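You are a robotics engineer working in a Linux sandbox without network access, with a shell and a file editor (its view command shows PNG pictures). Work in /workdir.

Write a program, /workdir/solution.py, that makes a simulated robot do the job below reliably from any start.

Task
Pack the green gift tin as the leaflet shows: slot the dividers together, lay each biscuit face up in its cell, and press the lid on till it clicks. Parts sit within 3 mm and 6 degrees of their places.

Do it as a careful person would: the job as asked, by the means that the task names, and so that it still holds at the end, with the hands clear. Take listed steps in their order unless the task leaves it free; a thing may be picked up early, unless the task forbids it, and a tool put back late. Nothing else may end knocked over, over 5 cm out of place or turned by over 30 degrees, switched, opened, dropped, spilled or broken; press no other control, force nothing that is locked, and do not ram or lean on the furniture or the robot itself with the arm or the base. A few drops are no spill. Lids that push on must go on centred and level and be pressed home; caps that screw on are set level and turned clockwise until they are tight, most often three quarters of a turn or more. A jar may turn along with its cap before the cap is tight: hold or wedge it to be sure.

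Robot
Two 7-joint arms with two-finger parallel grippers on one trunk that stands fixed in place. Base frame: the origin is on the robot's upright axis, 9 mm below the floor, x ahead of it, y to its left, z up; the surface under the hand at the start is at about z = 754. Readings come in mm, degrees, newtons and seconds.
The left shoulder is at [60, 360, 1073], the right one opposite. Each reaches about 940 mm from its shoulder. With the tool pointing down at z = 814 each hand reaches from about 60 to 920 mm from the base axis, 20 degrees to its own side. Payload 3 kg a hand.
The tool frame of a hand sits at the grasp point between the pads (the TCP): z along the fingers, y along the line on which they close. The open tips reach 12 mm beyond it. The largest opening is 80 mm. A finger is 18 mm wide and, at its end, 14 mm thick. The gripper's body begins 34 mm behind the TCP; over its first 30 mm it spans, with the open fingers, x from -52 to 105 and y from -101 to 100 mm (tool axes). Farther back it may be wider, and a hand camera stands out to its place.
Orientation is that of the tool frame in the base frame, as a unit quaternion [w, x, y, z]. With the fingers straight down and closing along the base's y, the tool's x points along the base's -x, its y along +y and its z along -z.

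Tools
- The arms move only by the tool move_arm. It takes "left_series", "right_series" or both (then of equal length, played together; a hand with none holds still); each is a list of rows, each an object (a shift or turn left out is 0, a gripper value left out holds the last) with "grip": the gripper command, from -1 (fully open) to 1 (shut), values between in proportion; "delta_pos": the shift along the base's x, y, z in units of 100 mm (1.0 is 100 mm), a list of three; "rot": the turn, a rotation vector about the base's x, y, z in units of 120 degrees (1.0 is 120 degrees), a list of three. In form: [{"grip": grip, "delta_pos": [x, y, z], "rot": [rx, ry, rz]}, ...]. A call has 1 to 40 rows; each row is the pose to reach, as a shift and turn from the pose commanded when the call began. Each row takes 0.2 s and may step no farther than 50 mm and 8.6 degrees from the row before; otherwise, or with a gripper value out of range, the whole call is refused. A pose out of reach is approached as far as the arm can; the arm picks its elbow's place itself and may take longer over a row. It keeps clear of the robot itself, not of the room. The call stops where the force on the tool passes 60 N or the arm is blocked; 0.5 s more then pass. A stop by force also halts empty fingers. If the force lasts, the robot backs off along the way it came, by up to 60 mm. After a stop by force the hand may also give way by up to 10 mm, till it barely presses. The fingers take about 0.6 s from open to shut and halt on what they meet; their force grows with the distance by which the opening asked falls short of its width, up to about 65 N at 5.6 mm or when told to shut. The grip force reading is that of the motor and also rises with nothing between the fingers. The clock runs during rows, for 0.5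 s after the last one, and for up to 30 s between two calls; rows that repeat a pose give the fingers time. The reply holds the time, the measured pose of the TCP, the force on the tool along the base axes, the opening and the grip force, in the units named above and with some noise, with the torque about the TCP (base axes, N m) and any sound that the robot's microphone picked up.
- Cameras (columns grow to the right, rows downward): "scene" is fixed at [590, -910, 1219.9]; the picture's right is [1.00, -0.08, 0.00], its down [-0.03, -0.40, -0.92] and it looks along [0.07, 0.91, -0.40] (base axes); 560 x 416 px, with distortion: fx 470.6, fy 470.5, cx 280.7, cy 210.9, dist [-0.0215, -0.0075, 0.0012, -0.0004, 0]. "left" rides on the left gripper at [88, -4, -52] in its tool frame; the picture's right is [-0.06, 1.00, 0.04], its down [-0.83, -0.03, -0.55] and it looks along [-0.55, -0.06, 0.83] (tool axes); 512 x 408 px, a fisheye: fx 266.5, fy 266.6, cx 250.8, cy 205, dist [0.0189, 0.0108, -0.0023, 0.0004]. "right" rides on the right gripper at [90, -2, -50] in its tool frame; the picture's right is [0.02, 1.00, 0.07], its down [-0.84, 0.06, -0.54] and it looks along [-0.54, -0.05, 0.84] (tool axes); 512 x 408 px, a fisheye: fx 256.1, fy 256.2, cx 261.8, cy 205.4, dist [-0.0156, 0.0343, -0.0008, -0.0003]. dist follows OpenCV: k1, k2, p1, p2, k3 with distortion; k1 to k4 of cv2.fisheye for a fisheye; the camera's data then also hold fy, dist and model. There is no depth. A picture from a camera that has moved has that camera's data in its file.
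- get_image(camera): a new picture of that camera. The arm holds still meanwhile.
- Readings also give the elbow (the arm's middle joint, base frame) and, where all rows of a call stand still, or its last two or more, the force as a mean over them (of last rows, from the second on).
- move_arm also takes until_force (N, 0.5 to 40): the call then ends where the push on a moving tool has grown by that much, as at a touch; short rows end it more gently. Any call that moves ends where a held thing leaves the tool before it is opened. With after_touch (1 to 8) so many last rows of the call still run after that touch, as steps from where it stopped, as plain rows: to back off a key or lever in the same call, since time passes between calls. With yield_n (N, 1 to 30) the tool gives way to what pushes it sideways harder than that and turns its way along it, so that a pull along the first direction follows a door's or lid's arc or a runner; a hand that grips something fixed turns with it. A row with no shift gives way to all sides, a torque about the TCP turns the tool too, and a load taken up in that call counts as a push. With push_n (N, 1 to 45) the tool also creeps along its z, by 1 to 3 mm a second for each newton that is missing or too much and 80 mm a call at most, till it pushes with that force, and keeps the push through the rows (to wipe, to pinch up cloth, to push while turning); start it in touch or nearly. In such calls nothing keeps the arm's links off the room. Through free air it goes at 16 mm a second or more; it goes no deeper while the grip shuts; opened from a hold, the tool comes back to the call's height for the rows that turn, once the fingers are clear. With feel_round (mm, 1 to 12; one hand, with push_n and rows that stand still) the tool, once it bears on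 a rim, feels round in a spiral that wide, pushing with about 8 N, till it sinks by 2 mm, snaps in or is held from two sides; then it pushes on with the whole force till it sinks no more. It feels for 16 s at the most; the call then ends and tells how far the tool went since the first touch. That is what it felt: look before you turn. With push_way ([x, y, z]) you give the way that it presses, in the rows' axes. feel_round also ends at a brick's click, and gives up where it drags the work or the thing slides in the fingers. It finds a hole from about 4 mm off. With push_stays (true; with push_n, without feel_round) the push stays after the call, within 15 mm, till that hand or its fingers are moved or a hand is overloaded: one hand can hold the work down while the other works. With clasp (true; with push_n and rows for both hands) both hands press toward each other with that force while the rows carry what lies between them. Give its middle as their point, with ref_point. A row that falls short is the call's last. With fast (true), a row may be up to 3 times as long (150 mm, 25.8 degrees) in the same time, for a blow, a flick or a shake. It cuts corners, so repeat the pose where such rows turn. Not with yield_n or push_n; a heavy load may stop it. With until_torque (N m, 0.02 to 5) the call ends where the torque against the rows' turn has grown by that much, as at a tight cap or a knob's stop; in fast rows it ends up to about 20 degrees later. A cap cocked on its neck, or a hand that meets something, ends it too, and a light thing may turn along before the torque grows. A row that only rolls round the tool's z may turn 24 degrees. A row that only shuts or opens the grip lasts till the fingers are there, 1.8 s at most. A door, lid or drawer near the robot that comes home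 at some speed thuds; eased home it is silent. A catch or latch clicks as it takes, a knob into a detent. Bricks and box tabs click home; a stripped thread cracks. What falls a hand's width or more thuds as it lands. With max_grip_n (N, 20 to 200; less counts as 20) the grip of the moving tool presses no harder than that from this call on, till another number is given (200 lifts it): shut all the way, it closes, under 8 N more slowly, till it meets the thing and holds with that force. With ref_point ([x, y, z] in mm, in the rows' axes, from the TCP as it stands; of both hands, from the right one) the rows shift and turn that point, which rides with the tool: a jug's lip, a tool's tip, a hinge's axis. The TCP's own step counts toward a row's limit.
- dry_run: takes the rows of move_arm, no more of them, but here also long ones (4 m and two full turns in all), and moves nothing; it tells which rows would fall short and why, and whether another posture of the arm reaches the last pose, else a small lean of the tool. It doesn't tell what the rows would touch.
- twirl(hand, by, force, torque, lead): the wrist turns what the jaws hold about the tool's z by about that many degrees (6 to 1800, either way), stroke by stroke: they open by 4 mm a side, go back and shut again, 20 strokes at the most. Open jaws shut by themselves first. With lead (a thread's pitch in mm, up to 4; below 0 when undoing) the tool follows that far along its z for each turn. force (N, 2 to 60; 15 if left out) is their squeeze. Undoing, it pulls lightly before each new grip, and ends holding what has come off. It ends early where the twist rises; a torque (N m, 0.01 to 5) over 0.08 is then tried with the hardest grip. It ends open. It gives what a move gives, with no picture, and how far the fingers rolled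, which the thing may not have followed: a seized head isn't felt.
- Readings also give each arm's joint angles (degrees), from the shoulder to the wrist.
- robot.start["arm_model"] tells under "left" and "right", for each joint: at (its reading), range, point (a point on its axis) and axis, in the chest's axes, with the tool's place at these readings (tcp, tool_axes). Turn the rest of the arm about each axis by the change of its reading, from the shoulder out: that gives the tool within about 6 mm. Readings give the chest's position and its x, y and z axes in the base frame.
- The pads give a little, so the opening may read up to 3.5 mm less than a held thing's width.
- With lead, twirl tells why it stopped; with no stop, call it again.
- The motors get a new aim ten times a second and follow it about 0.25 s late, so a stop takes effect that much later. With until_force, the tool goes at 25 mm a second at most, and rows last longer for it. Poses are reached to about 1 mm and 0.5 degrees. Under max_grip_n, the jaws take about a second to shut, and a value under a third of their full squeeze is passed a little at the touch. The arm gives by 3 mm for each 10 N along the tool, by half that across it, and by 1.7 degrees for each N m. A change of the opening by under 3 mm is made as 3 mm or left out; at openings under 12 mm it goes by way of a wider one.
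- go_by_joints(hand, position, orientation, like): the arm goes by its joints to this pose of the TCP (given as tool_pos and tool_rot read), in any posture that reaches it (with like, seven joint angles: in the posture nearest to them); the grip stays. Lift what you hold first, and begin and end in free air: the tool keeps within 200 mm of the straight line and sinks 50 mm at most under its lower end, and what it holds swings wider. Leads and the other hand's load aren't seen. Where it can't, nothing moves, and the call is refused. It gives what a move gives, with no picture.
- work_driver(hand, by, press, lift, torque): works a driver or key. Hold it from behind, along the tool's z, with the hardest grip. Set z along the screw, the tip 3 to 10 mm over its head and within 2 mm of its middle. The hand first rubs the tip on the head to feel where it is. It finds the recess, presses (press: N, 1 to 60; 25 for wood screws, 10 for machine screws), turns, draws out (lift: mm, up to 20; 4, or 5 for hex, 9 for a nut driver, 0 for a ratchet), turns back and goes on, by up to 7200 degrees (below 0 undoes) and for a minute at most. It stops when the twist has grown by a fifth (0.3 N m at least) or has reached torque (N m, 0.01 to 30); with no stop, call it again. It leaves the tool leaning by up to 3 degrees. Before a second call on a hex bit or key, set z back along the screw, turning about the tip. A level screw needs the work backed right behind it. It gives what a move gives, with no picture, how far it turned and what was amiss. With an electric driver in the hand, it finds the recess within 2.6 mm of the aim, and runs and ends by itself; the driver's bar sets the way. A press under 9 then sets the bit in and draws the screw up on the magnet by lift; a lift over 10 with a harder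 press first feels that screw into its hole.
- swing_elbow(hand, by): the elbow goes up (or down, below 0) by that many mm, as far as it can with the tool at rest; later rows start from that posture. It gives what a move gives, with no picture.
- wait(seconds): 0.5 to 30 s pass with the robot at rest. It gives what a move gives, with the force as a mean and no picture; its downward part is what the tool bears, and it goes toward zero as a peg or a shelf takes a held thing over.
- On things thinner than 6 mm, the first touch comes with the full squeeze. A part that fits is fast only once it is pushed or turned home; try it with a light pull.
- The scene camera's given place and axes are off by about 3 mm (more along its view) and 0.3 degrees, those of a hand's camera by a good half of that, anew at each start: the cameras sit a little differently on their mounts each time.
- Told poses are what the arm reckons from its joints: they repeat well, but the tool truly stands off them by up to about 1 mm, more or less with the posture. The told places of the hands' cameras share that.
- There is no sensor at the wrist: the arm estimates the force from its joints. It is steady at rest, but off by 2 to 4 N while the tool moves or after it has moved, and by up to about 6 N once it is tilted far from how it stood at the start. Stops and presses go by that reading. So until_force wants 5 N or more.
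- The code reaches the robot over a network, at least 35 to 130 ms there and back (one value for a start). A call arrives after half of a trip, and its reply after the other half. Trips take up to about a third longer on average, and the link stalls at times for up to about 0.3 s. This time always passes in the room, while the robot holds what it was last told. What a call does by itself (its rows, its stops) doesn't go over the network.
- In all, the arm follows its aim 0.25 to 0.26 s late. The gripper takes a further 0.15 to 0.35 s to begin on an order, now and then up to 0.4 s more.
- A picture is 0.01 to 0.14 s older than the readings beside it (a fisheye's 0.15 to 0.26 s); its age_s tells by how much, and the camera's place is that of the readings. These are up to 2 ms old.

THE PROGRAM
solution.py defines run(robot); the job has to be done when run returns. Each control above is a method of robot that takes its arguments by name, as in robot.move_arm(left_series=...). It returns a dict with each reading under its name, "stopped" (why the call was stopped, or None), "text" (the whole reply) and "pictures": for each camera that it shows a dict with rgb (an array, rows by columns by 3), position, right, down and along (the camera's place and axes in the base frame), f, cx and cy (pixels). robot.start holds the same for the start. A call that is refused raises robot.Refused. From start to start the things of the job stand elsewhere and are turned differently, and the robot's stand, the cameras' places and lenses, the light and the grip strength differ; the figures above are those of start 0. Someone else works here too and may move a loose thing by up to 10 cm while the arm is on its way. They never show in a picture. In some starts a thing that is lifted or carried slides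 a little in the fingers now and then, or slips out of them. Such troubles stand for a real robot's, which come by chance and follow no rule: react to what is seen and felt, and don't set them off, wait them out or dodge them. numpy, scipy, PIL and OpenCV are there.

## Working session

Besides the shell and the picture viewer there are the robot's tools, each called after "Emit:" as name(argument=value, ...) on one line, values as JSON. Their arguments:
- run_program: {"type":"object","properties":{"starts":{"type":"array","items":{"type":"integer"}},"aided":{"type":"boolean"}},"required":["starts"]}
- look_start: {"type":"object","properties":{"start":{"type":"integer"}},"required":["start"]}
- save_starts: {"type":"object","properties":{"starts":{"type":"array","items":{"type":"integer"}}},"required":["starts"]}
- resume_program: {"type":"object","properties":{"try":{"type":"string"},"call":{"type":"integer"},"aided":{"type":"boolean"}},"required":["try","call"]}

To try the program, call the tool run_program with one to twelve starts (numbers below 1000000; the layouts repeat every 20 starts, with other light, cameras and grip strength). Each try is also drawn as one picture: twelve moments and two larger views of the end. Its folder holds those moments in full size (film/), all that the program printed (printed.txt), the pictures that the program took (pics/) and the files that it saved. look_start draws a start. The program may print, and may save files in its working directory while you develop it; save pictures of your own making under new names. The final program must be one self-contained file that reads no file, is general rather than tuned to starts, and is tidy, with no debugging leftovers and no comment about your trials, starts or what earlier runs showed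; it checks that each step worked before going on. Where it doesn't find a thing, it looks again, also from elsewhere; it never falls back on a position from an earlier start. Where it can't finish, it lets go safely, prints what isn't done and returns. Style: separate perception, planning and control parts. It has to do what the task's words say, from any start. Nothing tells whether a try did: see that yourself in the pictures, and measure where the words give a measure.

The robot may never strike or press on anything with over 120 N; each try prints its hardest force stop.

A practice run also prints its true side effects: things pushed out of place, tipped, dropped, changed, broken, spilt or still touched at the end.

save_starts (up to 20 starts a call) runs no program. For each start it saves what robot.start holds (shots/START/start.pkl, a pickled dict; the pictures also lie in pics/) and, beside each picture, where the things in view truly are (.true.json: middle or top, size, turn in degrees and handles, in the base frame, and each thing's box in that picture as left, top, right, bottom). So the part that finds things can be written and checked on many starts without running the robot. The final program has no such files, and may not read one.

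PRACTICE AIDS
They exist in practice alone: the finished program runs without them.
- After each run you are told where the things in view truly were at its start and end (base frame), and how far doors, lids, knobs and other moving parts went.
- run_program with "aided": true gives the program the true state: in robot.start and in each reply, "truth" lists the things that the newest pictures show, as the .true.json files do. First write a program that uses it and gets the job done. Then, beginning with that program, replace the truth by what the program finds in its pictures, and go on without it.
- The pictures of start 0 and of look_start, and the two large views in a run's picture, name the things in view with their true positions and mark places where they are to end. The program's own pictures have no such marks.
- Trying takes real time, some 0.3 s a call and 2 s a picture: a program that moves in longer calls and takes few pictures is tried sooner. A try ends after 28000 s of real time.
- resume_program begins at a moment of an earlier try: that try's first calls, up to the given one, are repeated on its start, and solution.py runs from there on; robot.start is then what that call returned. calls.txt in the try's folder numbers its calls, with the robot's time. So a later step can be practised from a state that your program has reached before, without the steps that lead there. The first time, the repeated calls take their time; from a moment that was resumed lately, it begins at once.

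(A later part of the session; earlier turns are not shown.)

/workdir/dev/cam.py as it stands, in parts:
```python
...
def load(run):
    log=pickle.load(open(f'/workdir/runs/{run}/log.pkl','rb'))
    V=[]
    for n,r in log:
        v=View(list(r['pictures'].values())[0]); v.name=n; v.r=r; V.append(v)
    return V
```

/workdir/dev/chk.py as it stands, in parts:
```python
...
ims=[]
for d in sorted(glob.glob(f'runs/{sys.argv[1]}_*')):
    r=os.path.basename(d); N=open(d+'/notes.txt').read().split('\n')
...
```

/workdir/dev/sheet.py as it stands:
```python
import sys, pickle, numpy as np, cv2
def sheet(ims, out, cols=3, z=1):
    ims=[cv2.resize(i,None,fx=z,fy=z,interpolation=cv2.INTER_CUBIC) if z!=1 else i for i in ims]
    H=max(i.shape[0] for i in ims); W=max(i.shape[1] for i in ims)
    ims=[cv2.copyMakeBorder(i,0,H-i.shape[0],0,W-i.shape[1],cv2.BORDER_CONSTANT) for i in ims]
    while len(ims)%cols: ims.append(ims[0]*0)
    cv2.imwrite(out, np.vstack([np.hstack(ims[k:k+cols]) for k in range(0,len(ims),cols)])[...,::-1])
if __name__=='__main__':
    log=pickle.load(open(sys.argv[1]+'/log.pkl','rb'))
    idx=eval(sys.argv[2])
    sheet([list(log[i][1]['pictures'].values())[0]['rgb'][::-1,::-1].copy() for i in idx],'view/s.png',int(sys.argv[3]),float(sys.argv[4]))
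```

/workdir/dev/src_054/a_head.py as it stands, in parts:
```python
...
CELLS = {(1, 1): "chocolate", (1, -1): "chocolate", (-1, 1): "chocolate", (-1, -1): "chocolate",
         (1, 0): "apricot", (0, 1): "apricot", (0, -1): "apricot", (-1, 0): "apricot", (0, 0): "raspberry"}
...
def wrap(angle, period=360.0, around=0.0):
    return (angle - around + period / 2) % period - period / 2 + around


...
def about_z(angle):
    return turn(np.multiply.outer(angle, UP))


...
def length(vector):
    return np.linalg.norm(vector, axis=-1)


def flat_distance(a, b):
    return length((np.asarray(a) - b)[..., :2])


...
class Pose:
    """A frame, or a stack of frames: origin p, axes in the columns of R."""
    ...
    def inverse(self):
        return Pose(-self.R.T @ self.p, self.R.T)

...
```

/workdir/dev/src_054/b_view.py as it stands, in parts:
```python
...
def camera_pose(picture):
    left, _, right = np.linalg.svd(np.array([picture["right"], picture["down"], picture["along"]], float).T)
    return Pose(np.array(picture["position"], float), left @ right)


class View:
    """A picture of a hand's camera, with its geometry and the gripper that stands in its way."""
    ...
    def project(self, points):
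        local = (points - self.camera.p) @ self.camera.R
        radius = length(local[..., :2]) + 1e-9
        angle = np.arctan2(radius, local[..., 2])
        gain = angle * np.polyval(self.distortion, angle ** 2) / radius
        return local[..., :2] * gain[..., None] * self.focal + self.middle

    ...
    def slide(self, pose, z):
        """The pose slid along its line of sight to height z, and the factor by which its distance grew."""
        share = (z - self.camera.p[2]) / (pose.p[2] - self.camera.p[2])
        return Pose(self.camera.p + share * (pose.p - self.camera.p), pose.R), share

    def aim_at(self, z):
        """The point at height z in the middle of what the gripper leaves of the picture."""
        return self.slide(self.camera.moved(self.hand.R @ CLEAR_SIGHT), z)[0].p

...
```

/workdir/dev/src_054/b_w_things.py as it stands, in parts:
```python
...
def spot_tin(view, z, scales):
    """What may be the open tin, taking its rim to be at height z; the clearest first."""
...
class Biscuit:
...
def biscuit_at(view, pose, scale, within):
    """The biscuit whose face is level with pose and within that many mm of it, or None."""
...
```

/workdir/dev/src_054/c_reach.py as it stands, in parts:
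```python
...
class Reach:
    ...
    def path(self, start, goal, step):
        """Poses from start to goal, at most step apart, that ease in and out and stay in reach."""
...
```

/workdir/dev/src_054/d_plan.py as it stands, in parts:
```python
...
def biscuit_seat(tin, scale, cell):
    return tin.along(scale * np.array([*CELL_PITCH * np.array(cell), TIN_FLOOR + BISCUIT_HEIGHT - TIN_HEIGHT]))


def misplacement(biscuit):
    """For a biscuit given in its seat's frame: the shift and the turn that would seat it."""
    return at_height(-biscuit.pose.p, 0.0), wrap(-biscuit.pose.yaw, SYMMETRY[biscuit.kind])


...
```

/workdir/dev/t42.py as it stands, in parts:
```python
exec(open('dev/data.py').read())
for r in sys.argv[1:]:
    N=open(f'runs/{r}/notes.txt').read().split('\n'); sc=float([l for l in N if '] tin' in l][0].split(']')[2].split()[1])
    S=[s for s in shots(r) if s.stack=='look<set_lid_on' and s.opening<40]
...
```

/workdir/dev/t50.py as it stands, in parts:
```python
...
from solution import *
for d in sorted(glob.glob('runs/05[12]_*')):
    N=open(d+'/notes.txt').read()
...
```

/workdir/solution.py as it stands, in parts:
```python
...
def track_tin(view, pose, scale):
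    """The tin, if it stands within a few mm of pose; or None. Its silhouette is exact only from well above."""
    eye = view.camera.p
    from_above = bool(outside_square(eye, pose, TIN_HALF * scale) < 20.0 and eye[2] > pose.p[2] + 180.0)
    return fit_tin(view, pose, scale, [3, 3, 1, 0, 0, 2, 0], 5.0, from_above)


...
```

Emit:
run_program(starts=[700,701,702,703,704,705,706,707,708,709,710,711])

```text
start 700: the program ran to its end; ended at 601 s after 370 calls; force stops 0; side effects: none; picture: runs/054_start700/film.png
truly, at the start (base frame, mm): green gift tin middle [783.0, 23.0, 774.0], turned -88.0 degrees; card divider middle [614.0, 252.0, 775.0], turned 103.0 degrees; card divider middle [646.0, 259.0, 775.0], turned 103.0 degrees; card divider middle [679.0, 267.0, 775.0], turned 103.0 degrees; card divider middle [711.0, 274.0, 775.0], turned 103.0 degrees; chocolate sandwich biscuit middle [641.0, -197.0, 766.0], turned 61.0 degrees; chocolate sandwich biscuit middle [638.0, -264.0, 766.0], turned -69.0 degrees; chocolate sandwich biscuit middle [714.0, -372.0, 766.0], turned 116.0 degrees; chocolate sandwich biscuit middle [813.0, -310.0, 766.0], turned 54.0 degrees; apricot sandwich biscuit middle [634.0, -359.0, 766.0], turned 69.0 degrees; apricot sandwich biscuit middle [723.0, -189.0, 766.0], turned 69.0 degrees; apricot sandwich biscuit middle [701.0, -294.0, 766.0], turned -163.0 degrees; apricot sandwich biscuit middle [826.0, -386.0, 766.0], turned -161.0 degrees; raspberry sandwich biscuit middle [816.0, -182.0, 766.0], turned -39.0 degrees; gift tin lid middle [844.0, 407.0, 783.0], turned 151.0 degrees; small baking tray middle [724.0, -285.0, 760.0], turned -90.0 degrees
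truly, at the end (base frame, mm): green gift tin middle [750.0, 30.0, 774.0], turned -88.0 degrees; gift tin lid middle [750.0, 30.0, 802.0], turned 92.0 degrees; divider board middle [768.0, 288.0, 761.0], turned -77.0 degrees; gift tin leaflet middle [1069.0, -35.0, 883.0], turned -78.0 degrees; small baking tray middle [724.0, -285.0, 760.0], turned -90.0 degrees
The tin is packed and its lid has clicked shut.

start 701: the program ran to its end; ended at 521 s after 349 calls; force stops 0; side effects: none; picture: runs/054_start701/film.png
truly, at the start (base frame, mm): green gift tin middle [636.0, -17.0, 759.0], turned -159.0 degrees; card divider middle [487.0, 231.0, 760.0], turned 93.0 degrees; card divider middle [518.0, 232.0, 760.0], turned 93.0 degrees; card divider middle [549.0, 234.0, 760.0], turned 93.0 degrees; card divider middle [580.0, 235.0, 760.0], turned 93.0 degrees; chocolate sandwich biscuit middle [531.0, -271.0, 751.0], turned -85.0 degrees; chocolate sandwich biscuit middle [564.0, -320.0, 751.0], turned 46.0 degrees; chocolate sandwich biscuit middle [657.0, -439.0, 751.0], turned 155.0 degrees; chocolate sandwich biscuit middle [705.0, -318.0, 751.0], turned -138.0 degrees; apricot sandwich biscuit middle [550.0, -422.0, 751.0], turned 74.0 degrees; apricot sandwich biscuit middle [723.0, -417.0, 751.0], turned 160.0 degrees; apricot sandwich biscuit middle [615.0, -341.0, 751.0], turned 23.0 degrees; apricot sandwich biscuit middle [713.0, -236.0, 751.0], turned 29.0 degrees; raspberry sandwich biscuit middle [615.0, -240.0, 751.0], turned -102.0 degrees; gift tin lid middle [705.0, 242.0, 770.0], turned 93.0 degrees; divider board middle [636.0, 238.0, 747.0], turned -87.0 degrees
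truly, at the end (base frame, mm): green gift tin middle [631.0, -17.0, 759.0], turned -159.0 degrees; gift tin lid middle [631.0, -17.0, 785.0], turned 111.0 degrees; divider board middle [633.0, 238.0, 747.0], turned -87.0 degrees; small baking tray middle [637.0, -320.0, 746.0], turned -80.0 degrees; gift tin leaflet middle [992.0, -79.0, 879.0], turned -96.0 degrees
The tin is packed and its lid has clicked shut.

start 702: the program ran to its end; ended at 605 s after 381 calls; force stops 0; side effects: none; picture: runs/054_start702/film.png
truly, at the start (base frame, mm): green gift tin middle [608.0, 167.0, 763.0], turned -36.0 degrees; card divider middle [482.0, 454.0, 764.0], turned 89.0 degrees; card divider middle [515.0, 453.0, 764.0], turned 89.0 degrees; card divider middle [548.0, 452.0, 764.0], turned 89.0 degrees; card divider middle [581.0, 452.0, 764.0], turned 89.0 degrees; chocolate sandwich biscuit middle [506.0, -91.0, 755.0], turned 104.0 degrees; chocolate sandwich biscuit middle [494.0, -200.0, 755.0], turned -70.0 degrees; chocolate sandwich biscuit middle [596.0, -263.0, 755.0], turned 155.0 degrees; chocolate sandwich biscuit middle [707.0, -230.0, 755.0], turned 145.0 degrees; apricot sandwich biscuit middle [516.0, -257.0, 755.0], turned 82.0 degrees; apricot sandwich biscuit middle [608.0, -140.0, 755.0], turned 135.0 degrees; apricot sandwich biscuit middle [616.0, -207.0, 755.0], turned -52.0 degrees; apricot sandwich biscuit middle [671.0, -285.0, 755.0], turned -73.0 degrees; raspberry sandwich biscuit middle [704.0, -148.0, 755.0], turned -72.0 degrees; gift tin lid middle [781.0, 521.0, 771.0], turned -125.0 degrees; small baking tray middle [607.0, -202.0, 749.0], turned -96.0 degrees
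truly, at the end (base frame, mm): green gift tin middle [607.0, 168.0, 763.0], turned -36.0 degrees; gift tin lid middle [607.0, 168.0, 791.0], turned -125.0 degrees; divider board middle [640.0, 450.0, 750.0], turned -91.0 degrees; gift tin leaflet middle [948.0, 90.0, 882.0], turned -94.0 degrees; small baking tray middle [607.0, -202.0, 749.0], turned -96.0 degrees
Could not lay the chocolate biscuit in cell (1, 1): the fingers missed it.
The tin is packed and its lid has clicked shut.

start 703: the program ran to its end; ended at 643 s after 409 calls; force stops 0; side effects: none; picture: runs/054_start703/film.png
truly, at the start (base frame, mm): green gift tin middle [664.0, -46.0, 772.0], turned 29.0 degrees; card divider middle [535.0, 230.0, 773.0], turned 103.0 degrees; card divider middle [567.0, 237.0, 773.0], turned 103.0 degrees; card divider middle [600.0, 245.0, 773.0], turned 103.0 degrees; card divider middle [632.0, 252.0, 773.0], turned 103.0 degrees; chocolate sandwich biscuit middle [564.0, -243.0, 764.0], turned -26.0 degrees; chocolate sandwich biscuit middle [539.0, -306.0, 764.0], turned 117.0 degrees; chocolate sandwich biscuit middle [608.0, -432.0, 764.0], turned 171.0 degrees; chocolate sandwich biscuit middle [678.0, -338.0, 764.0], turned 104.0 degrees; apricot sandwich biscuit middle [497.0, -395.0, 763.0], turned -179.0 degrees; apricot sandwich biscuit middle [643.0, -255.0, 763.0], turned 174.0 degrees; apricot sandwich biscuit middle [604.0, -353.0, 763.0], turned 100.0 degrees; apricot sandwich biscuit middle [679.0, -447.0, 763.0], turned 94.0 degrees; raspberry sandwich biscuit middle [709.0, -282.0, 763.0], turned -153.0 degrees; gift tin lid middle [815.0, 361.0, 780.0], turned -50.0 degrees; small baking tray middle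 [615.0, -336.0, 758.0], turned -98.0 degrees
truly, at the end (base frame, mm): green gift tin middle [662.0, -46.0, 772.0], turned 28.0 degrees; gift tin lid middle [662.0, -46.0, 800.0], turned -62.0 degrees; gift tin leaflet middle [986.0, -109.0, 875.0], turned -84.0 degrees; small baking tray middle [615.0, -336.0, 758.0], turned -98.0 degrees; divider board middle [689.0, 264.0, 759.0], turned -78.0 degrees
Could not lay the apricot biscuit in cell (-1, 0): it left the fingers.
Could not set the lid on: it left the fingers.
The tin is packed and its lid has clicked shut.

start 704: the program ran to its end; ended at 678 s after 400 calls; force stops 0; side effects: none; picture: runs/054_start704/film.png
truly, at the start (base frame, mm): green gift tin middle [758.0, 178.0, 762.0], turned 26.0 degrees; card divider middle [568.0, 475.0, 763.0], turned 94.0 degrees; card divider middle [602.0, 478.0, 763.0], turned 94.0 degrees; card divider middle [637.0, 480.0, 763.0], turned 94.0 degrees; card divider middle [671.0, 483.0, 763.0], turned 94.0 degrees; chocolate sandwich biscuit middle [666.0, -89.0, 753.0], turned 24.0 degrees; chocolate sandwich biscuit middle [715.0, -136.0, 753.0], turned -87.0 degrees; chocolate sandwich biscuit middle [810.0, -191.0, 753.0], turned -66.0 degrees; chocolate sandwich biscuit middle [864.0, -110.0, 753.0], turned 16.0 degrees; apricot sandwich biscuit middle [707.0, -229.0, 753.0], turned -150.0 degrees; apricot sandwich biscuit middle [846.0, 9.0, 753.0], turned 87.0 degrees; apricot sandwich biscuit middle [790.0, -105.0, 753.0], turned -54.0 degrees; apricot sandwich biscuit middle [910.0, -157.0, 753.0], turned 3.0 degrees; raspberry sandwich biscuit middle [744.0, -64.0, 753.0], turned 116.0 degrees; gift tin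 lid middle [819.0, 586.0, 773.0], turned -7.0 degrees; small baking tray middle [784.0, -125.0, 747.0], turned -69.0 degrees
truly, at the end (base frame, mm): green gift tin middle [666.0, 164.0, 762.0], turned 26.0 degrees; gift tin lid middle [666.0, 164.0, 792.0], turned -64.0 degrees; small baking tray middle [784.0, -125.0, 747.0], turned -69.0 degrees; divider board middle [733.0, 488.0, 749.0], turned -86.0 degrees; gift tin leaflet middle [1072.0, 168.0, 871.0], turned -84.0 degrees
Could not bring the tin within reach: it has moved.
The tin is packed and its lid has clicked shut.

start 705: the program ran to its end; ended at 577 s after 371 calls; force stops 0; side effects: none; picture: runs/054_start705/film.png
truly, at the start (base frame, mm): green gift tin middle [780.0, -52.0, 762.0], turned 83.0 degrees; card divider middle [613.0, 234.0, 763.0], turned -84.0 degrees; card divider middle [648.0, 238.0, 763.0], turned 96.0 degrees; card divider middle [683.0, 242.0, 763.0], turned 96.0 degrees; card divider middle [717.0, 246.0, 763.0], turned 96.0 degrees; chocolate sandwich biscuit middle [677.0, -332.0, 753.0], turned -128.0 degrees; chocolate sandwich biscuit middle [582.0, -415.0, 753.0], turned -21.0 degrees; chocolate sandwich biscuit middle [650.0, -519.0, 753.0], turned 124.0 degrees; chocolate sandwich biscuit middle [790.0, -333.0, 753.0], turned -167.0 degrees; apricot sandwich biscuit middle [574.0, -494.0, 752.0], turned 165.0 degrees; apricot sandwich biscuit middle [617.0, -349.0, 752.0], turned 140.0 degrees; apricot sandwich biscuit middle [667.0, -446.0, 752.0], turned -124.0 degrees; apricot sandwich biscuit middle [760.0, -512.0, 752.0], turned -108.0 degrees; raspberry sandwich biscuit middle [749.0, -443.0, 752.0], turned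 -101.0 degrees; gift tin lid middle [904.0, 331.0, 772.0], turned 154.0 degrees; small baking tray middle [683.0, -432.0, 746.0], turned -97.0 degrees
truly, at the end (base frame, mm): green gift tin middle [714.0, -23.0, 762.0], turned 82.0 degrees; gift tin lid middle [714.0, -23.0, 792.0], turned 172.0 degrees; gift tin leaflet middle [1022.0, -137.0, 879.0], turned -92.0 degrees; divider board middle [779.0, 252.0, 748.0], turned -84.0 degrees; small baking tray middle [683.0, -435.0, 746.0], turned -98.0 degrees
The tin is packed and its lid has clicked shut.

start 706: the program ran to its end; ended at 533 s after 363 calls; force stops 0; side effects: none; picture: runs/054_start706/film.png
truly, at the start (base frame, mm): green gift tin middle [662.0, -14.0, 759.0], turned 14.0 degrees; card divider middle [476.0, 244.0, 760.0], turned 93.0 degrees; card divider middle [509.0, 245.0, 760.0], turned 93.0 degrees; card divider middle [542.0, 247.0, 760.0], turned 93.0 degrees; card divider middle [575.0, 248.0, 760.0], turned 93.0 degrees; chocolate sandwich biscuit middle [524.0, -263.0, 751.0], turned 107.0 degrees; chocolate sandwich biscuit middle [556.0, -316.0, 751.0], turned -83.0 degrees; chocolate sandwich biscuit middle [619.0, -431.0, 751.0], turned 141.0 degrees; chocolate sandwich biscuit middle [738.0, -328.0, 751.0], turned 166.0 degrees; apricot sandwich biscuit middle [736.0, -253.0, 751.0], turned 106.0 degrees; apricot sandwich biscuit middle [631.0, -243.0, 751.0], turned -48.0 degrees; apricot sandwich biscuit middle [627.0, -355.0, 751.0], turned 57.0 degrees; apricot sandwich biscuit middle [697.0, -422.0, 751.0], turned 116.0 degrees; raspberry sandwich biscuit middle [546.0, -417.0, 751.0], turned 86.0 degrees; gift tin lid middle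 [707.0, 254.0, 771.0], turned 93.0 degrees; divider board middle [634.0, 251.0, 746.0], turned -87.0 degrees
truly, at the end (base frame, mm): green gift tin middle [658.0, -18.0, 759.0], turned 15.0 degrees; gift tin lid middle [658.0, -18.0, 787.0], turned 105.0 degrees; gift tin leaflet middle [973.0, -26.0, 874.0], turned -87.0 degrees; divider board middle [633.0, 251.0, 746.0], turned -87.0 degrees; small baking tray middle [638.0, -338.0, 746.0], turned -94.0 degrees
Could not lay the chocolate biscuit in cell (1, -1): it has moved.
The tin is packed and its lid has clicked shut.

start 707: the program ran to its end; ended at 558 s after 370 calls; force stops 0; side effects: none; picture: runs/054_start707/film.png
truly, at the start (base frame, mm): green gift tin middle [558.0, 169.0, 769.0], turned 0.0 degrees; card divider middle [404.0, 443.0, 770.0], turned 106.0 degrees; card divider middle [435.0, 452.0, 770.0], turned 105.0 degrees; card divider middle [466.0, 460.0, 770.0], turned 105.0 degrees; card divider middle [496.0, 469.0, 770.0], turned 105.0 degrees; chocolate sandwich biscuit middle [502.0, -92.0, 762.0], turned -115.0 degrees; chocolate sandwich biscuit middle [502.0, -153.0, 762.0], turned -42.0 degrees; chocolate sandwich biscuit middle [631.0, -225.0, 762.0], turned 10.0 degrees; chocolate sandwich biscuit middle [599.0, -147.0, 762.0], turned 11.0 degrees; apricot sandwich biscuit middle [530.0, -269.0, 761.0], turned -71.0 degrees; apricot sandwich biscuit middle [599.0, -42.0, 761.0], turned 1.0 degrees; apricot sandwich biscuit middle [690.0, -147.0, 761.0], turned 18.0 degrees; apricot sandwich biscuit middle [709.0, -56.0, 761.0], turned -46.0 degrees; raspberry sandwich biscuit middle [701.0, -215.0, 761.0], turned 149.0 degrees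; gift tin lid middle [622.0, 486.0, 781.0], turned 106.0 degrees; small baking tray middle [617.0, -145.0, 756.0], turned -82.0 degrees
truly, at the end (base frame, mm): green gift tin middle [557.0, 168.0, 769.0], turned 0.0 degrees; gift tin lid middle [557.0, 168.0, 797.0], turned 89.0 degrees; gift tin leaflet middle [901.0, 173.0, 885.0], turned -84.0 degrees; divider board middle [551.0, 483.0, 757.0], turned -75.0 degrees; small baking tray middle [617.0, -145.0, 756.0], turned -82.0 degrees
Could not lay the chocolate biscuit in cell (-1, -1): it has moved.
The tin is packed and its lid has clicked shut.

start 708: the program ran to its end; ended at 515 s after 349 calls; force stops 0; side effects: none; picture: runs/054_start708/film.png
truly, at the start (base frame, mm): green gift tin middle [674.0, 1.0, 761.0], turned -165.0 degrees; card divider middle [463.0, 302.0, 762.0], turned 100.0 degrees; card divider middle [495.0, 307.0, 762.0], turned 100.0 degrees; card divider middle [526.0, 313.0, 762.0], turned 100.0 degrees; card divider middle [558.0, 318.0, 762.0], turned 100.0 degrees; chocolate sandwich biscuit middle [517.0, -213.0, 754.0], turned -165.0 degrees; chocolate sandwich biscuit middle [549.0, -318.0, 754.0], turned -107.0 degrees; chocolate sandwich biscuit middle [662.0, -360.0, 754.0], turned 113.0 degrees; chocolate sandwich biscuit middle [735.0, -293.0, 754.0], turned -25.0 degrees; apricot sandwich biscuit middle [546.0, -374.0, 753.0], turned 98.0 degrees; apricot sandwich biscuit middle [627.0, -227.0, 753.0], turned -168.0 degrees; apricot sandwich biscuit middle [643.0, -291.0, 753.0], turned 108.0 degrees; apricot sandwich biscuit middle [724.0, -210.0, 753.0], turned 167.0 degrees; raspberry sandwich biscuit middle [734.0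, -382.0, 753.0], turned -57.0 degrees; gift tin lid middle [719.0, 442.0, 769.0], turned -87.0 degrees; gift tin leaflet middle [926.0, -15.0, 865.0], turned -98.0 degrees
truly, at the end (base frame, mm): green gift tin middle [675.0, -1.0, 761.0], turned -165.0 degrees; gift tin lid middle [675.0, -1.0, 788.0], turned -75.0 degrees; gift tin leaflet middle [926.0, -15.0, 865.0], turned -98.0 degrees; small baking tray middle [637.0, -284.0, 748.0], turned -82.0 degrees; divider board middle [613.0, 328.0, 749.0], turned -80.0 degrees; cocoa ring biscuit middle [630.0, -158.0, 529.0], turned -98.0 degrees; marble tree stand middle [617.0, 27.0, 580.0], turned -29.0 degrees
The tin is packed and its lid has clicked shut.

start 709: the program ran to its end; ended at 639 s after 386 calls; force stops 0; side effects: none; picture: runs/054_start709/film.png
truly, at the start (base frame, mm): green gift tin middle [718.0, 81.0, 773.0], turned 120.0 degrees; card divider middle [452.0, 329.0, 774.0], turned -80.0 degrees; card divider middle [482.0, 334.0, 774.0], turned 100.0 degrees; card divider middle [513.0, 339.0, 774.0], turned 100.0 degrees; card divider middle [543.0, 344.0, 774.0], turned 100.0 degrees; chocolate sandwich biscuit middle [679.0, -233.0, 766.0], turned 41.0 degrees; chocolate sandwich biscuit middle [653.0, -173.0, 766.0], turned 152.0 degrees; chocolate sandwich biscuit middle [751.0, -316.0, 766.0], turned -68.0 degrees; chocolate sandwich biscuit middle [735.0, -228.0, 766.0], turned -70.0 degrees; apricot sandwich biscuit middle [551.0, -228.0, 765.0], turned 25.0 degrees; apricot sandwich biscuit middle [562.0, -342.0, 765.0], turned -43.0 degrees; apricot sandwich biscuit middle [764.0, -149.0, 765.0], turned -4.0 degrees; apricot sandwich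 biscuit middle [564.0, -168.0, 765.0], turned 36.0 degrees; raspberry sandwich biscuit middle [640.0, -316.0, 765.0], turned -117.0 degrees; gift tin lid middle [660.0, 359.0, 784.0], turned -172.0 degrees; divider board middle [597.0, 354.0, 761.0], turned -80.0 degrees
truly, at the end (base frame, mm): green gift tin middle [717.0, 81.0, 773.0], turned 120.0 degrees; gift tin lid middle [717.0, 81.0, 799.0], turned -150.0 degrees; gift tin leaflet middle [975.0, 45.0, 880.0], turned -99.0 degrees; divider board middle [596.0, 354.0, 761.0], turned -80.0 degrees; small baking tray middle [662.0, -240.0, 760.0], turned -96.0 degrees
The tin is packed and its lid has clicked shut.

start 710: the program ran to its end; ended at 758 s after 440 calls; force stops 0; side effects: none; picture: runs/054_start710/film.png
truly, at the start (base frame, mm): green gift tin middle [760.0, 107.0, 757.0], turned 86.0 degrees; card divider middle [518.0, 371.0, 758.0], turned 87.0 degrees; card divider middle [551.0, 369.0, 758.0], turned 87.0 degrees; card divider middle [584.0, 367.0, 758.0], turned 87.0 degrees; card divider middle [617.0, 365.0, 758.0], turned 87.0 degrees; chocolate sandwich biscuit middle [597.0, -176.0, 749.0], turned -118.0 degrees; chocolate sandwich biscuit middle [574.0, -292.0, 749.0], turned -16.0 degrees; chocolate sandwich biscuit middle [688.0, -388.0, 749.0], turned 45.0 degrees; chocolate sandwich biscuit middle [797.0, -275.0, 749.0], turned 154.0 degrees; apricot sandwich biscuit middle [570.0, -360.0, 749.0], turned -44.0 degrees; apricot sandwich biscuit middle [696.0, -201.0, 749.0], turned -83.0 degrees; apricot sandwich biscuit middle [681.0, -267.0, 749.0], turned 103.0 degrees; apricot sandwich biscuit middle [790.0, -377.0, 749.0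], turned -101.0 degrees; raspberry sandwich biscuit middle [775.0, -165.0, 749.0], turned 146.0 degrees; gift tin lid middle [783.0, 424.0, 768.0], turned -33.0 degrees; small baking tray middle [692.0, -273.0, 743.0], turned -89.0 degrees
truly, at the end (base frame, mm): green gift tin middle [753.0, 46.0, 757.0], turned 86.0 degrees; gift tin lid middle [753.0, 46.0, 785.0], turned -94.0 degrees; gift tin leaflet middle [1030.0, 89.0, 866.0], turned -88.0 degrees; small baking tray middle [692.0, -273.0, 743.0], turned -89.0 degrees; divider board middle [676.0, 362.0, 744.0], turned -93.0 degrees; marble tree stand middle [745.0, 26.0, 574.0], turned -56.0 degrees
Could not bring the tin within reach: it has moved.
The tin is packed and its lid has clicked shut.

start 711: the program ran to its end; ended at 596 s after 367 calls; force stops 0; side effects: none; picture: runs/054_start711/film.png
truly, at the start (base frame, mm): green gift tin middle [661.0, 91.0, 762.0], turned -100.0 degrees; card divider middle [521.0, 350.0, 763.0], turned 97.0 degrees; card divider middle [553.0, 354.0, 763.0], turned 97.0 degrees; card divider middle [586.0, 359.0, 763.0], turned 97.0 degrees; card divider middle [618.0, 363.0, 763.0], turned 97.0 degrees; chocolate sandwich biscuit middle [661.0, -267.0, 754.0], turned 33.0 degrees; chocolate sandwich biscuit middle [774.0, -314.0, 754.0], turned -121.0 degrees; chocolate sandwich biscuit middle [683.0, -368.0, 754.0], turned -74.0 degrees; chocolate sandwich biscuit middle [753.0, -188.0, 754.0], turned -4.0 degrees; apricot sandwich biscuit middle [772.0, -246.0, 754.0], turned -168.0 degrees; apricot sandwich biscuit middle [693.0, -173.0, 754.0], turned -160.0 degrees; apricot sandwich biscuit middle [595.0,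 -170.0, 754.0], turned -6.0 degrees; apricot sandwich biscuit middle [610.0, -350.0, 754.0], turned -26.0 degrees; raspberry sandwich biscuit middle [588.0, -294.0, 754.0], turned -87.0 degrees; gift tin lid middle [825.0, 455.0, 770.0], turned -174.0 degrees; small baking tray middle [680.0, -264.0, 748.0], turned -88.0 degrees
truly, at the end (base frame, mm): green gift tin middle [660.0, 90.0, 762.0], turned -100.0 degrees; gift tin lid middle [660.0, 90.0, 789.0], turned 170.0 degrees; divider board middle [675.0, 370.0, 749.0], turned -83.0 degrees; gift tin leaflet middle [1037.0, 72.0, 881.0], turned -79.0 degrees; small baking tray middle [680.0, -264.0, 748.0], turned -88.0 degrees
Could not set the lid on: it left the fingers.
The tin is packed and its lid has clicked shut.
```

```bash
cd /workdir && ls runs/054_start700 && cat > dev/chk2.py <<'E'
exec(open('dev/data.py').read())
import json
mount=Pose(np.array([89.,-3,-51]),camera_pose(dict(position=[0,0,0],right=[0,1,0],down=[-.835,0,-.545],along=[-.545,0,.835])).R)
ims=[]
for d in sorted(glob.glob(f'runs/{sys.argv[1]}_*')):
    n=int(d.split('start')[1]); old=[x for x in glob.glob('runs/05[12]_*') if int(x.split('start')[1])%20==n%20][0]
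    l=[l for l in open(old+'/notes.txt') if '] tin' in l][0]; sc=float(l.split(']')[2].split()[1]); z=float(l.split('[')[2].split(']')[0].split()[2])
    for f in sorted(glob.glob(d+'/pics/*t.json'),key=lambda f:-int(os.path.basename(f).split('_')[0]))[3:40]:
        p=json.load(open(f)); p['rgb']=cv2.imread(f[:-4]+'png')[:,:,::-1]; v=View(p,mount,80.)
        if abs(length(v.aim_at(z)-v.camera.p)-230)>14: continue
        S=spot_tin(v,z,[sc])
        if not S or flat_distance(S[0].pose.p,v.aim_at(z))>40: continue
        tin=v.slide(S[0].pose,v.camera.p[2]+(z-v.camera.p[2])*sc/S[0].scale)[0]; tin=Pose(tin.p,about_z(wrap(tin.yaw,90)))
        B={c:biscuit_at(v,biscuit_seat(tin,sc,c),sc,14.) for c in CELLS}
        if sum(map(bool,B.values()))<3: continue
        o=[]
        for c,b in B.items():
            if not b: o.append('-'); continue
            s,a=misplacement(Biscuit(b.kind,biscuit_seat(tin,sc,c).inverse()*b.pose)); o.append('%s%s%.1f/%.0f'%(b.kind[0],'' if b.kind==CELLS[c] else '!',length(s),a))
        print(n,os.path.basename(f),*o)
        c=v.project(tin.p).astype(int); im=cv2.copyMakeBorder(p['rgb'],150,150,150,150,0)[c[1]+15:c[1]+285,c[0]+15:c[0]+285][::-1,::-1].copy(); cv2.putText(im,str(n),(3,14),0,.5,(255,255,0)); ims.append(im); break
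    else: print(n,'no view')
sheet(ims,f'view/chk_{sys.argv[1]}.png',4,1.45)
E
python3 dev/chk2.py 054
```

```text
calls.txt
film
film.png
pics
printed.txt
solution.py
700 384_left.json c2.0/1 c0.2/-1 c1.3/-1 c2.0/1 a1.4/-0 a1.8/1 a0.3/-1 a1.0/0 r1.6/0
701 366_left.json c0.2/-1 c1.2/1 c1.5/2 c2.0/-1 a0.4/0 a1.0/-1 a0.9/-0 a1.6/-1 r2.3/-1
702 403_left.json c1.1/1 c0.7/1 c0.5/2 c2.1/0 a0.9/-0 a1.0/1 a1.1/-0 a0.4/0 r0.9/0
703 424_left.json c1.4/1 c0.8/-0 c1.2/1 c0.1/1 a0.6/1 a1.4/-0 a0.0/1 a0.8/-0 r0.5/-0
704 419_left.json c0.6/1 c0.3/-0 c1.1/2 c1.3/1 a0.9/0 a1.2/-1 a0.5/-1 a0.5/0 r1.4/1
705 386_left.json c0.5/1 c0.9/-3 c0.4/-1 c0.9/0 a0.8/1 a0.3/0 a0.5/-0 a1.3/-0 r0.5/0
706 379_left.json c1.6/-1 c0.5/1 c0.6/-1 c0.3/-0 a1.1/-0 a0.4/0 a0.7/-0 a0.9/0 r0.2/0
707 389_left.json c1.7/1 c0.5/1 c1.1/1 c1.6/1 a1.4/-0 a0.6/0 a0.5/-1 a1.4/0 r1.2/-0
708 360_left.json c1.1/1 c0.3/1 c0.6/-1 c0.2/1 a0.1/-0 a1.0/-0 a0.2/-1 a0.4/0 r0.8/-0
709 393_left.json c0.5/0 c0.7/-0 c0.3/1 c0.4/0 a0.2/-0 a1.5/0 a0.2/-1 a0.5/-1 -
710 458_left.json c1.0/4 c1.2/0 c0.4/0 c0.1/0 a0.4/-0 a1.0/-0 a0.9/-0 a1.3/-1 r0.4/0
711 388_left.json c0.2/-4 c0.9/1 c0.9/-1 c0.9/1 a1.6/-0 a0.8/1 a0.2/-0 a0.4/-1 r0.2/1
```

View /workdir/view/chk_054.png

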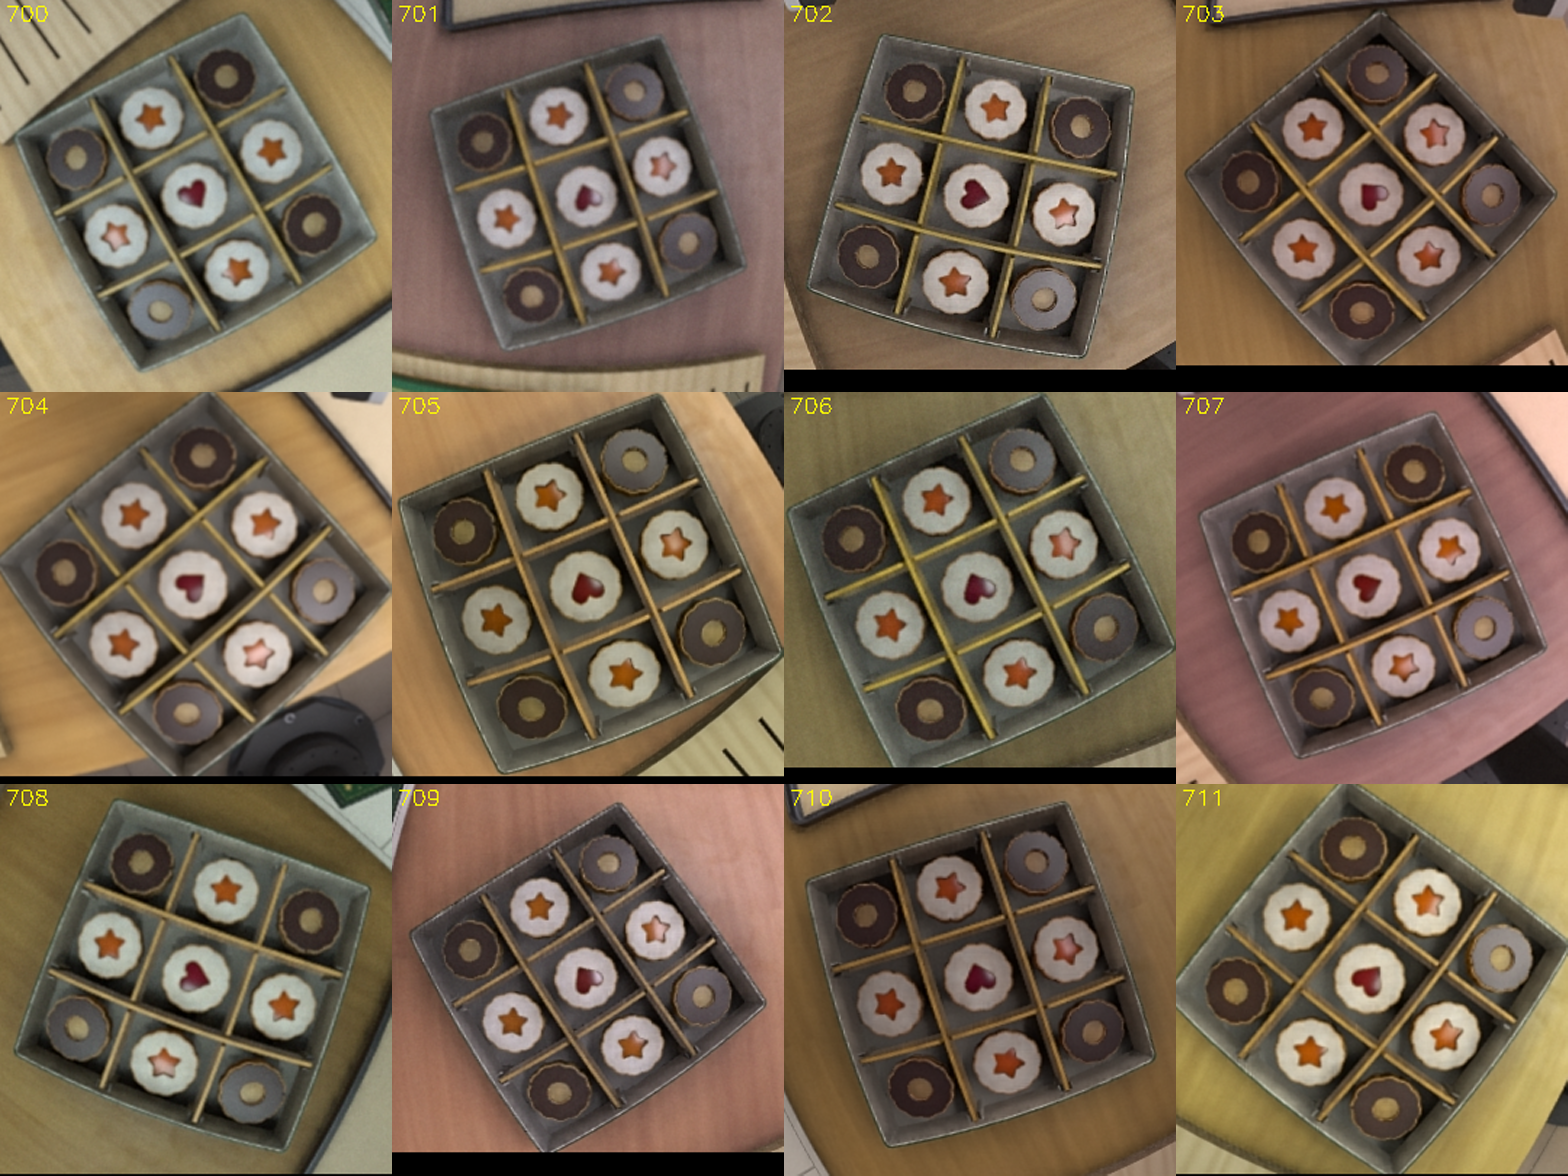

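```bash
cd /workdir && cat > dev/t51.py <<'E'
exec(open('dev/chk2.py').read().split('ims=[]')[0])
d=sys.argv[1]; n=int(d.split('start')[1]); old=[x for x in glob.glob('runs/05[12]_*') if int(x.split('start')[1])%20==n%20][0]
l=[l for l in open(old+'/notes.txt') if '] tin' in l][0]; sc=float(l.split(']')[2].split()[1]); z=float(l.split('[')[2].split(']')[0].split()[2])
x,y,yaw,cx,cy=map(float,sys.argv[2:7]); T=Pose(np.array([x,y,z]),about_z(wrap(yaw,90)))
for f in sorted(glob.glob(d+'/pics/*t.json'),key=lambda f:-int(os.path.basename(f).split('_')[0]))[3:16]:
    p=json.load(open(f)); p['rgb']=cv2.imread(f[:-4]+'png')[:,:,::-1]; v=View(p,mount,80.); t=track_tin(v,T,sc)
    if t:
        s=biscuit_seat(t.pose,sc,(cx,cy)); b=biscuit_at(v,s,sc,14.)
        print(os.path.basename(f),b and (b.kind,*[np.round(a,1) for a in misplacement(Biscuit(b.kind,s.inverse()*b.pose))]))
E
python3 dev/t51.py runs/054_start709 717 81 120 0 0; md5sum solution.py
```

```text
402_left.json None
399_left.json ('raspberry', array([ 0. , -0.3,  0. ]), np.float64(-0.4))
397_left.json ('raspberry', array([ 0.1, -0.6,  0. ]), np.float64(-0.4))
395_left.json ('raspberry', array([-0.2, -0.6,  0. ]), np.float64(-0.1))
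393_left.json None
391_left.json None
382_right.json ('raspberry', array([-0. , -0.3,  0. ]), np.float64(-0.6))
376_right.json None
365_right.json None
a5d028c0471a65c0eef4e4072d85a421  solution.py
```

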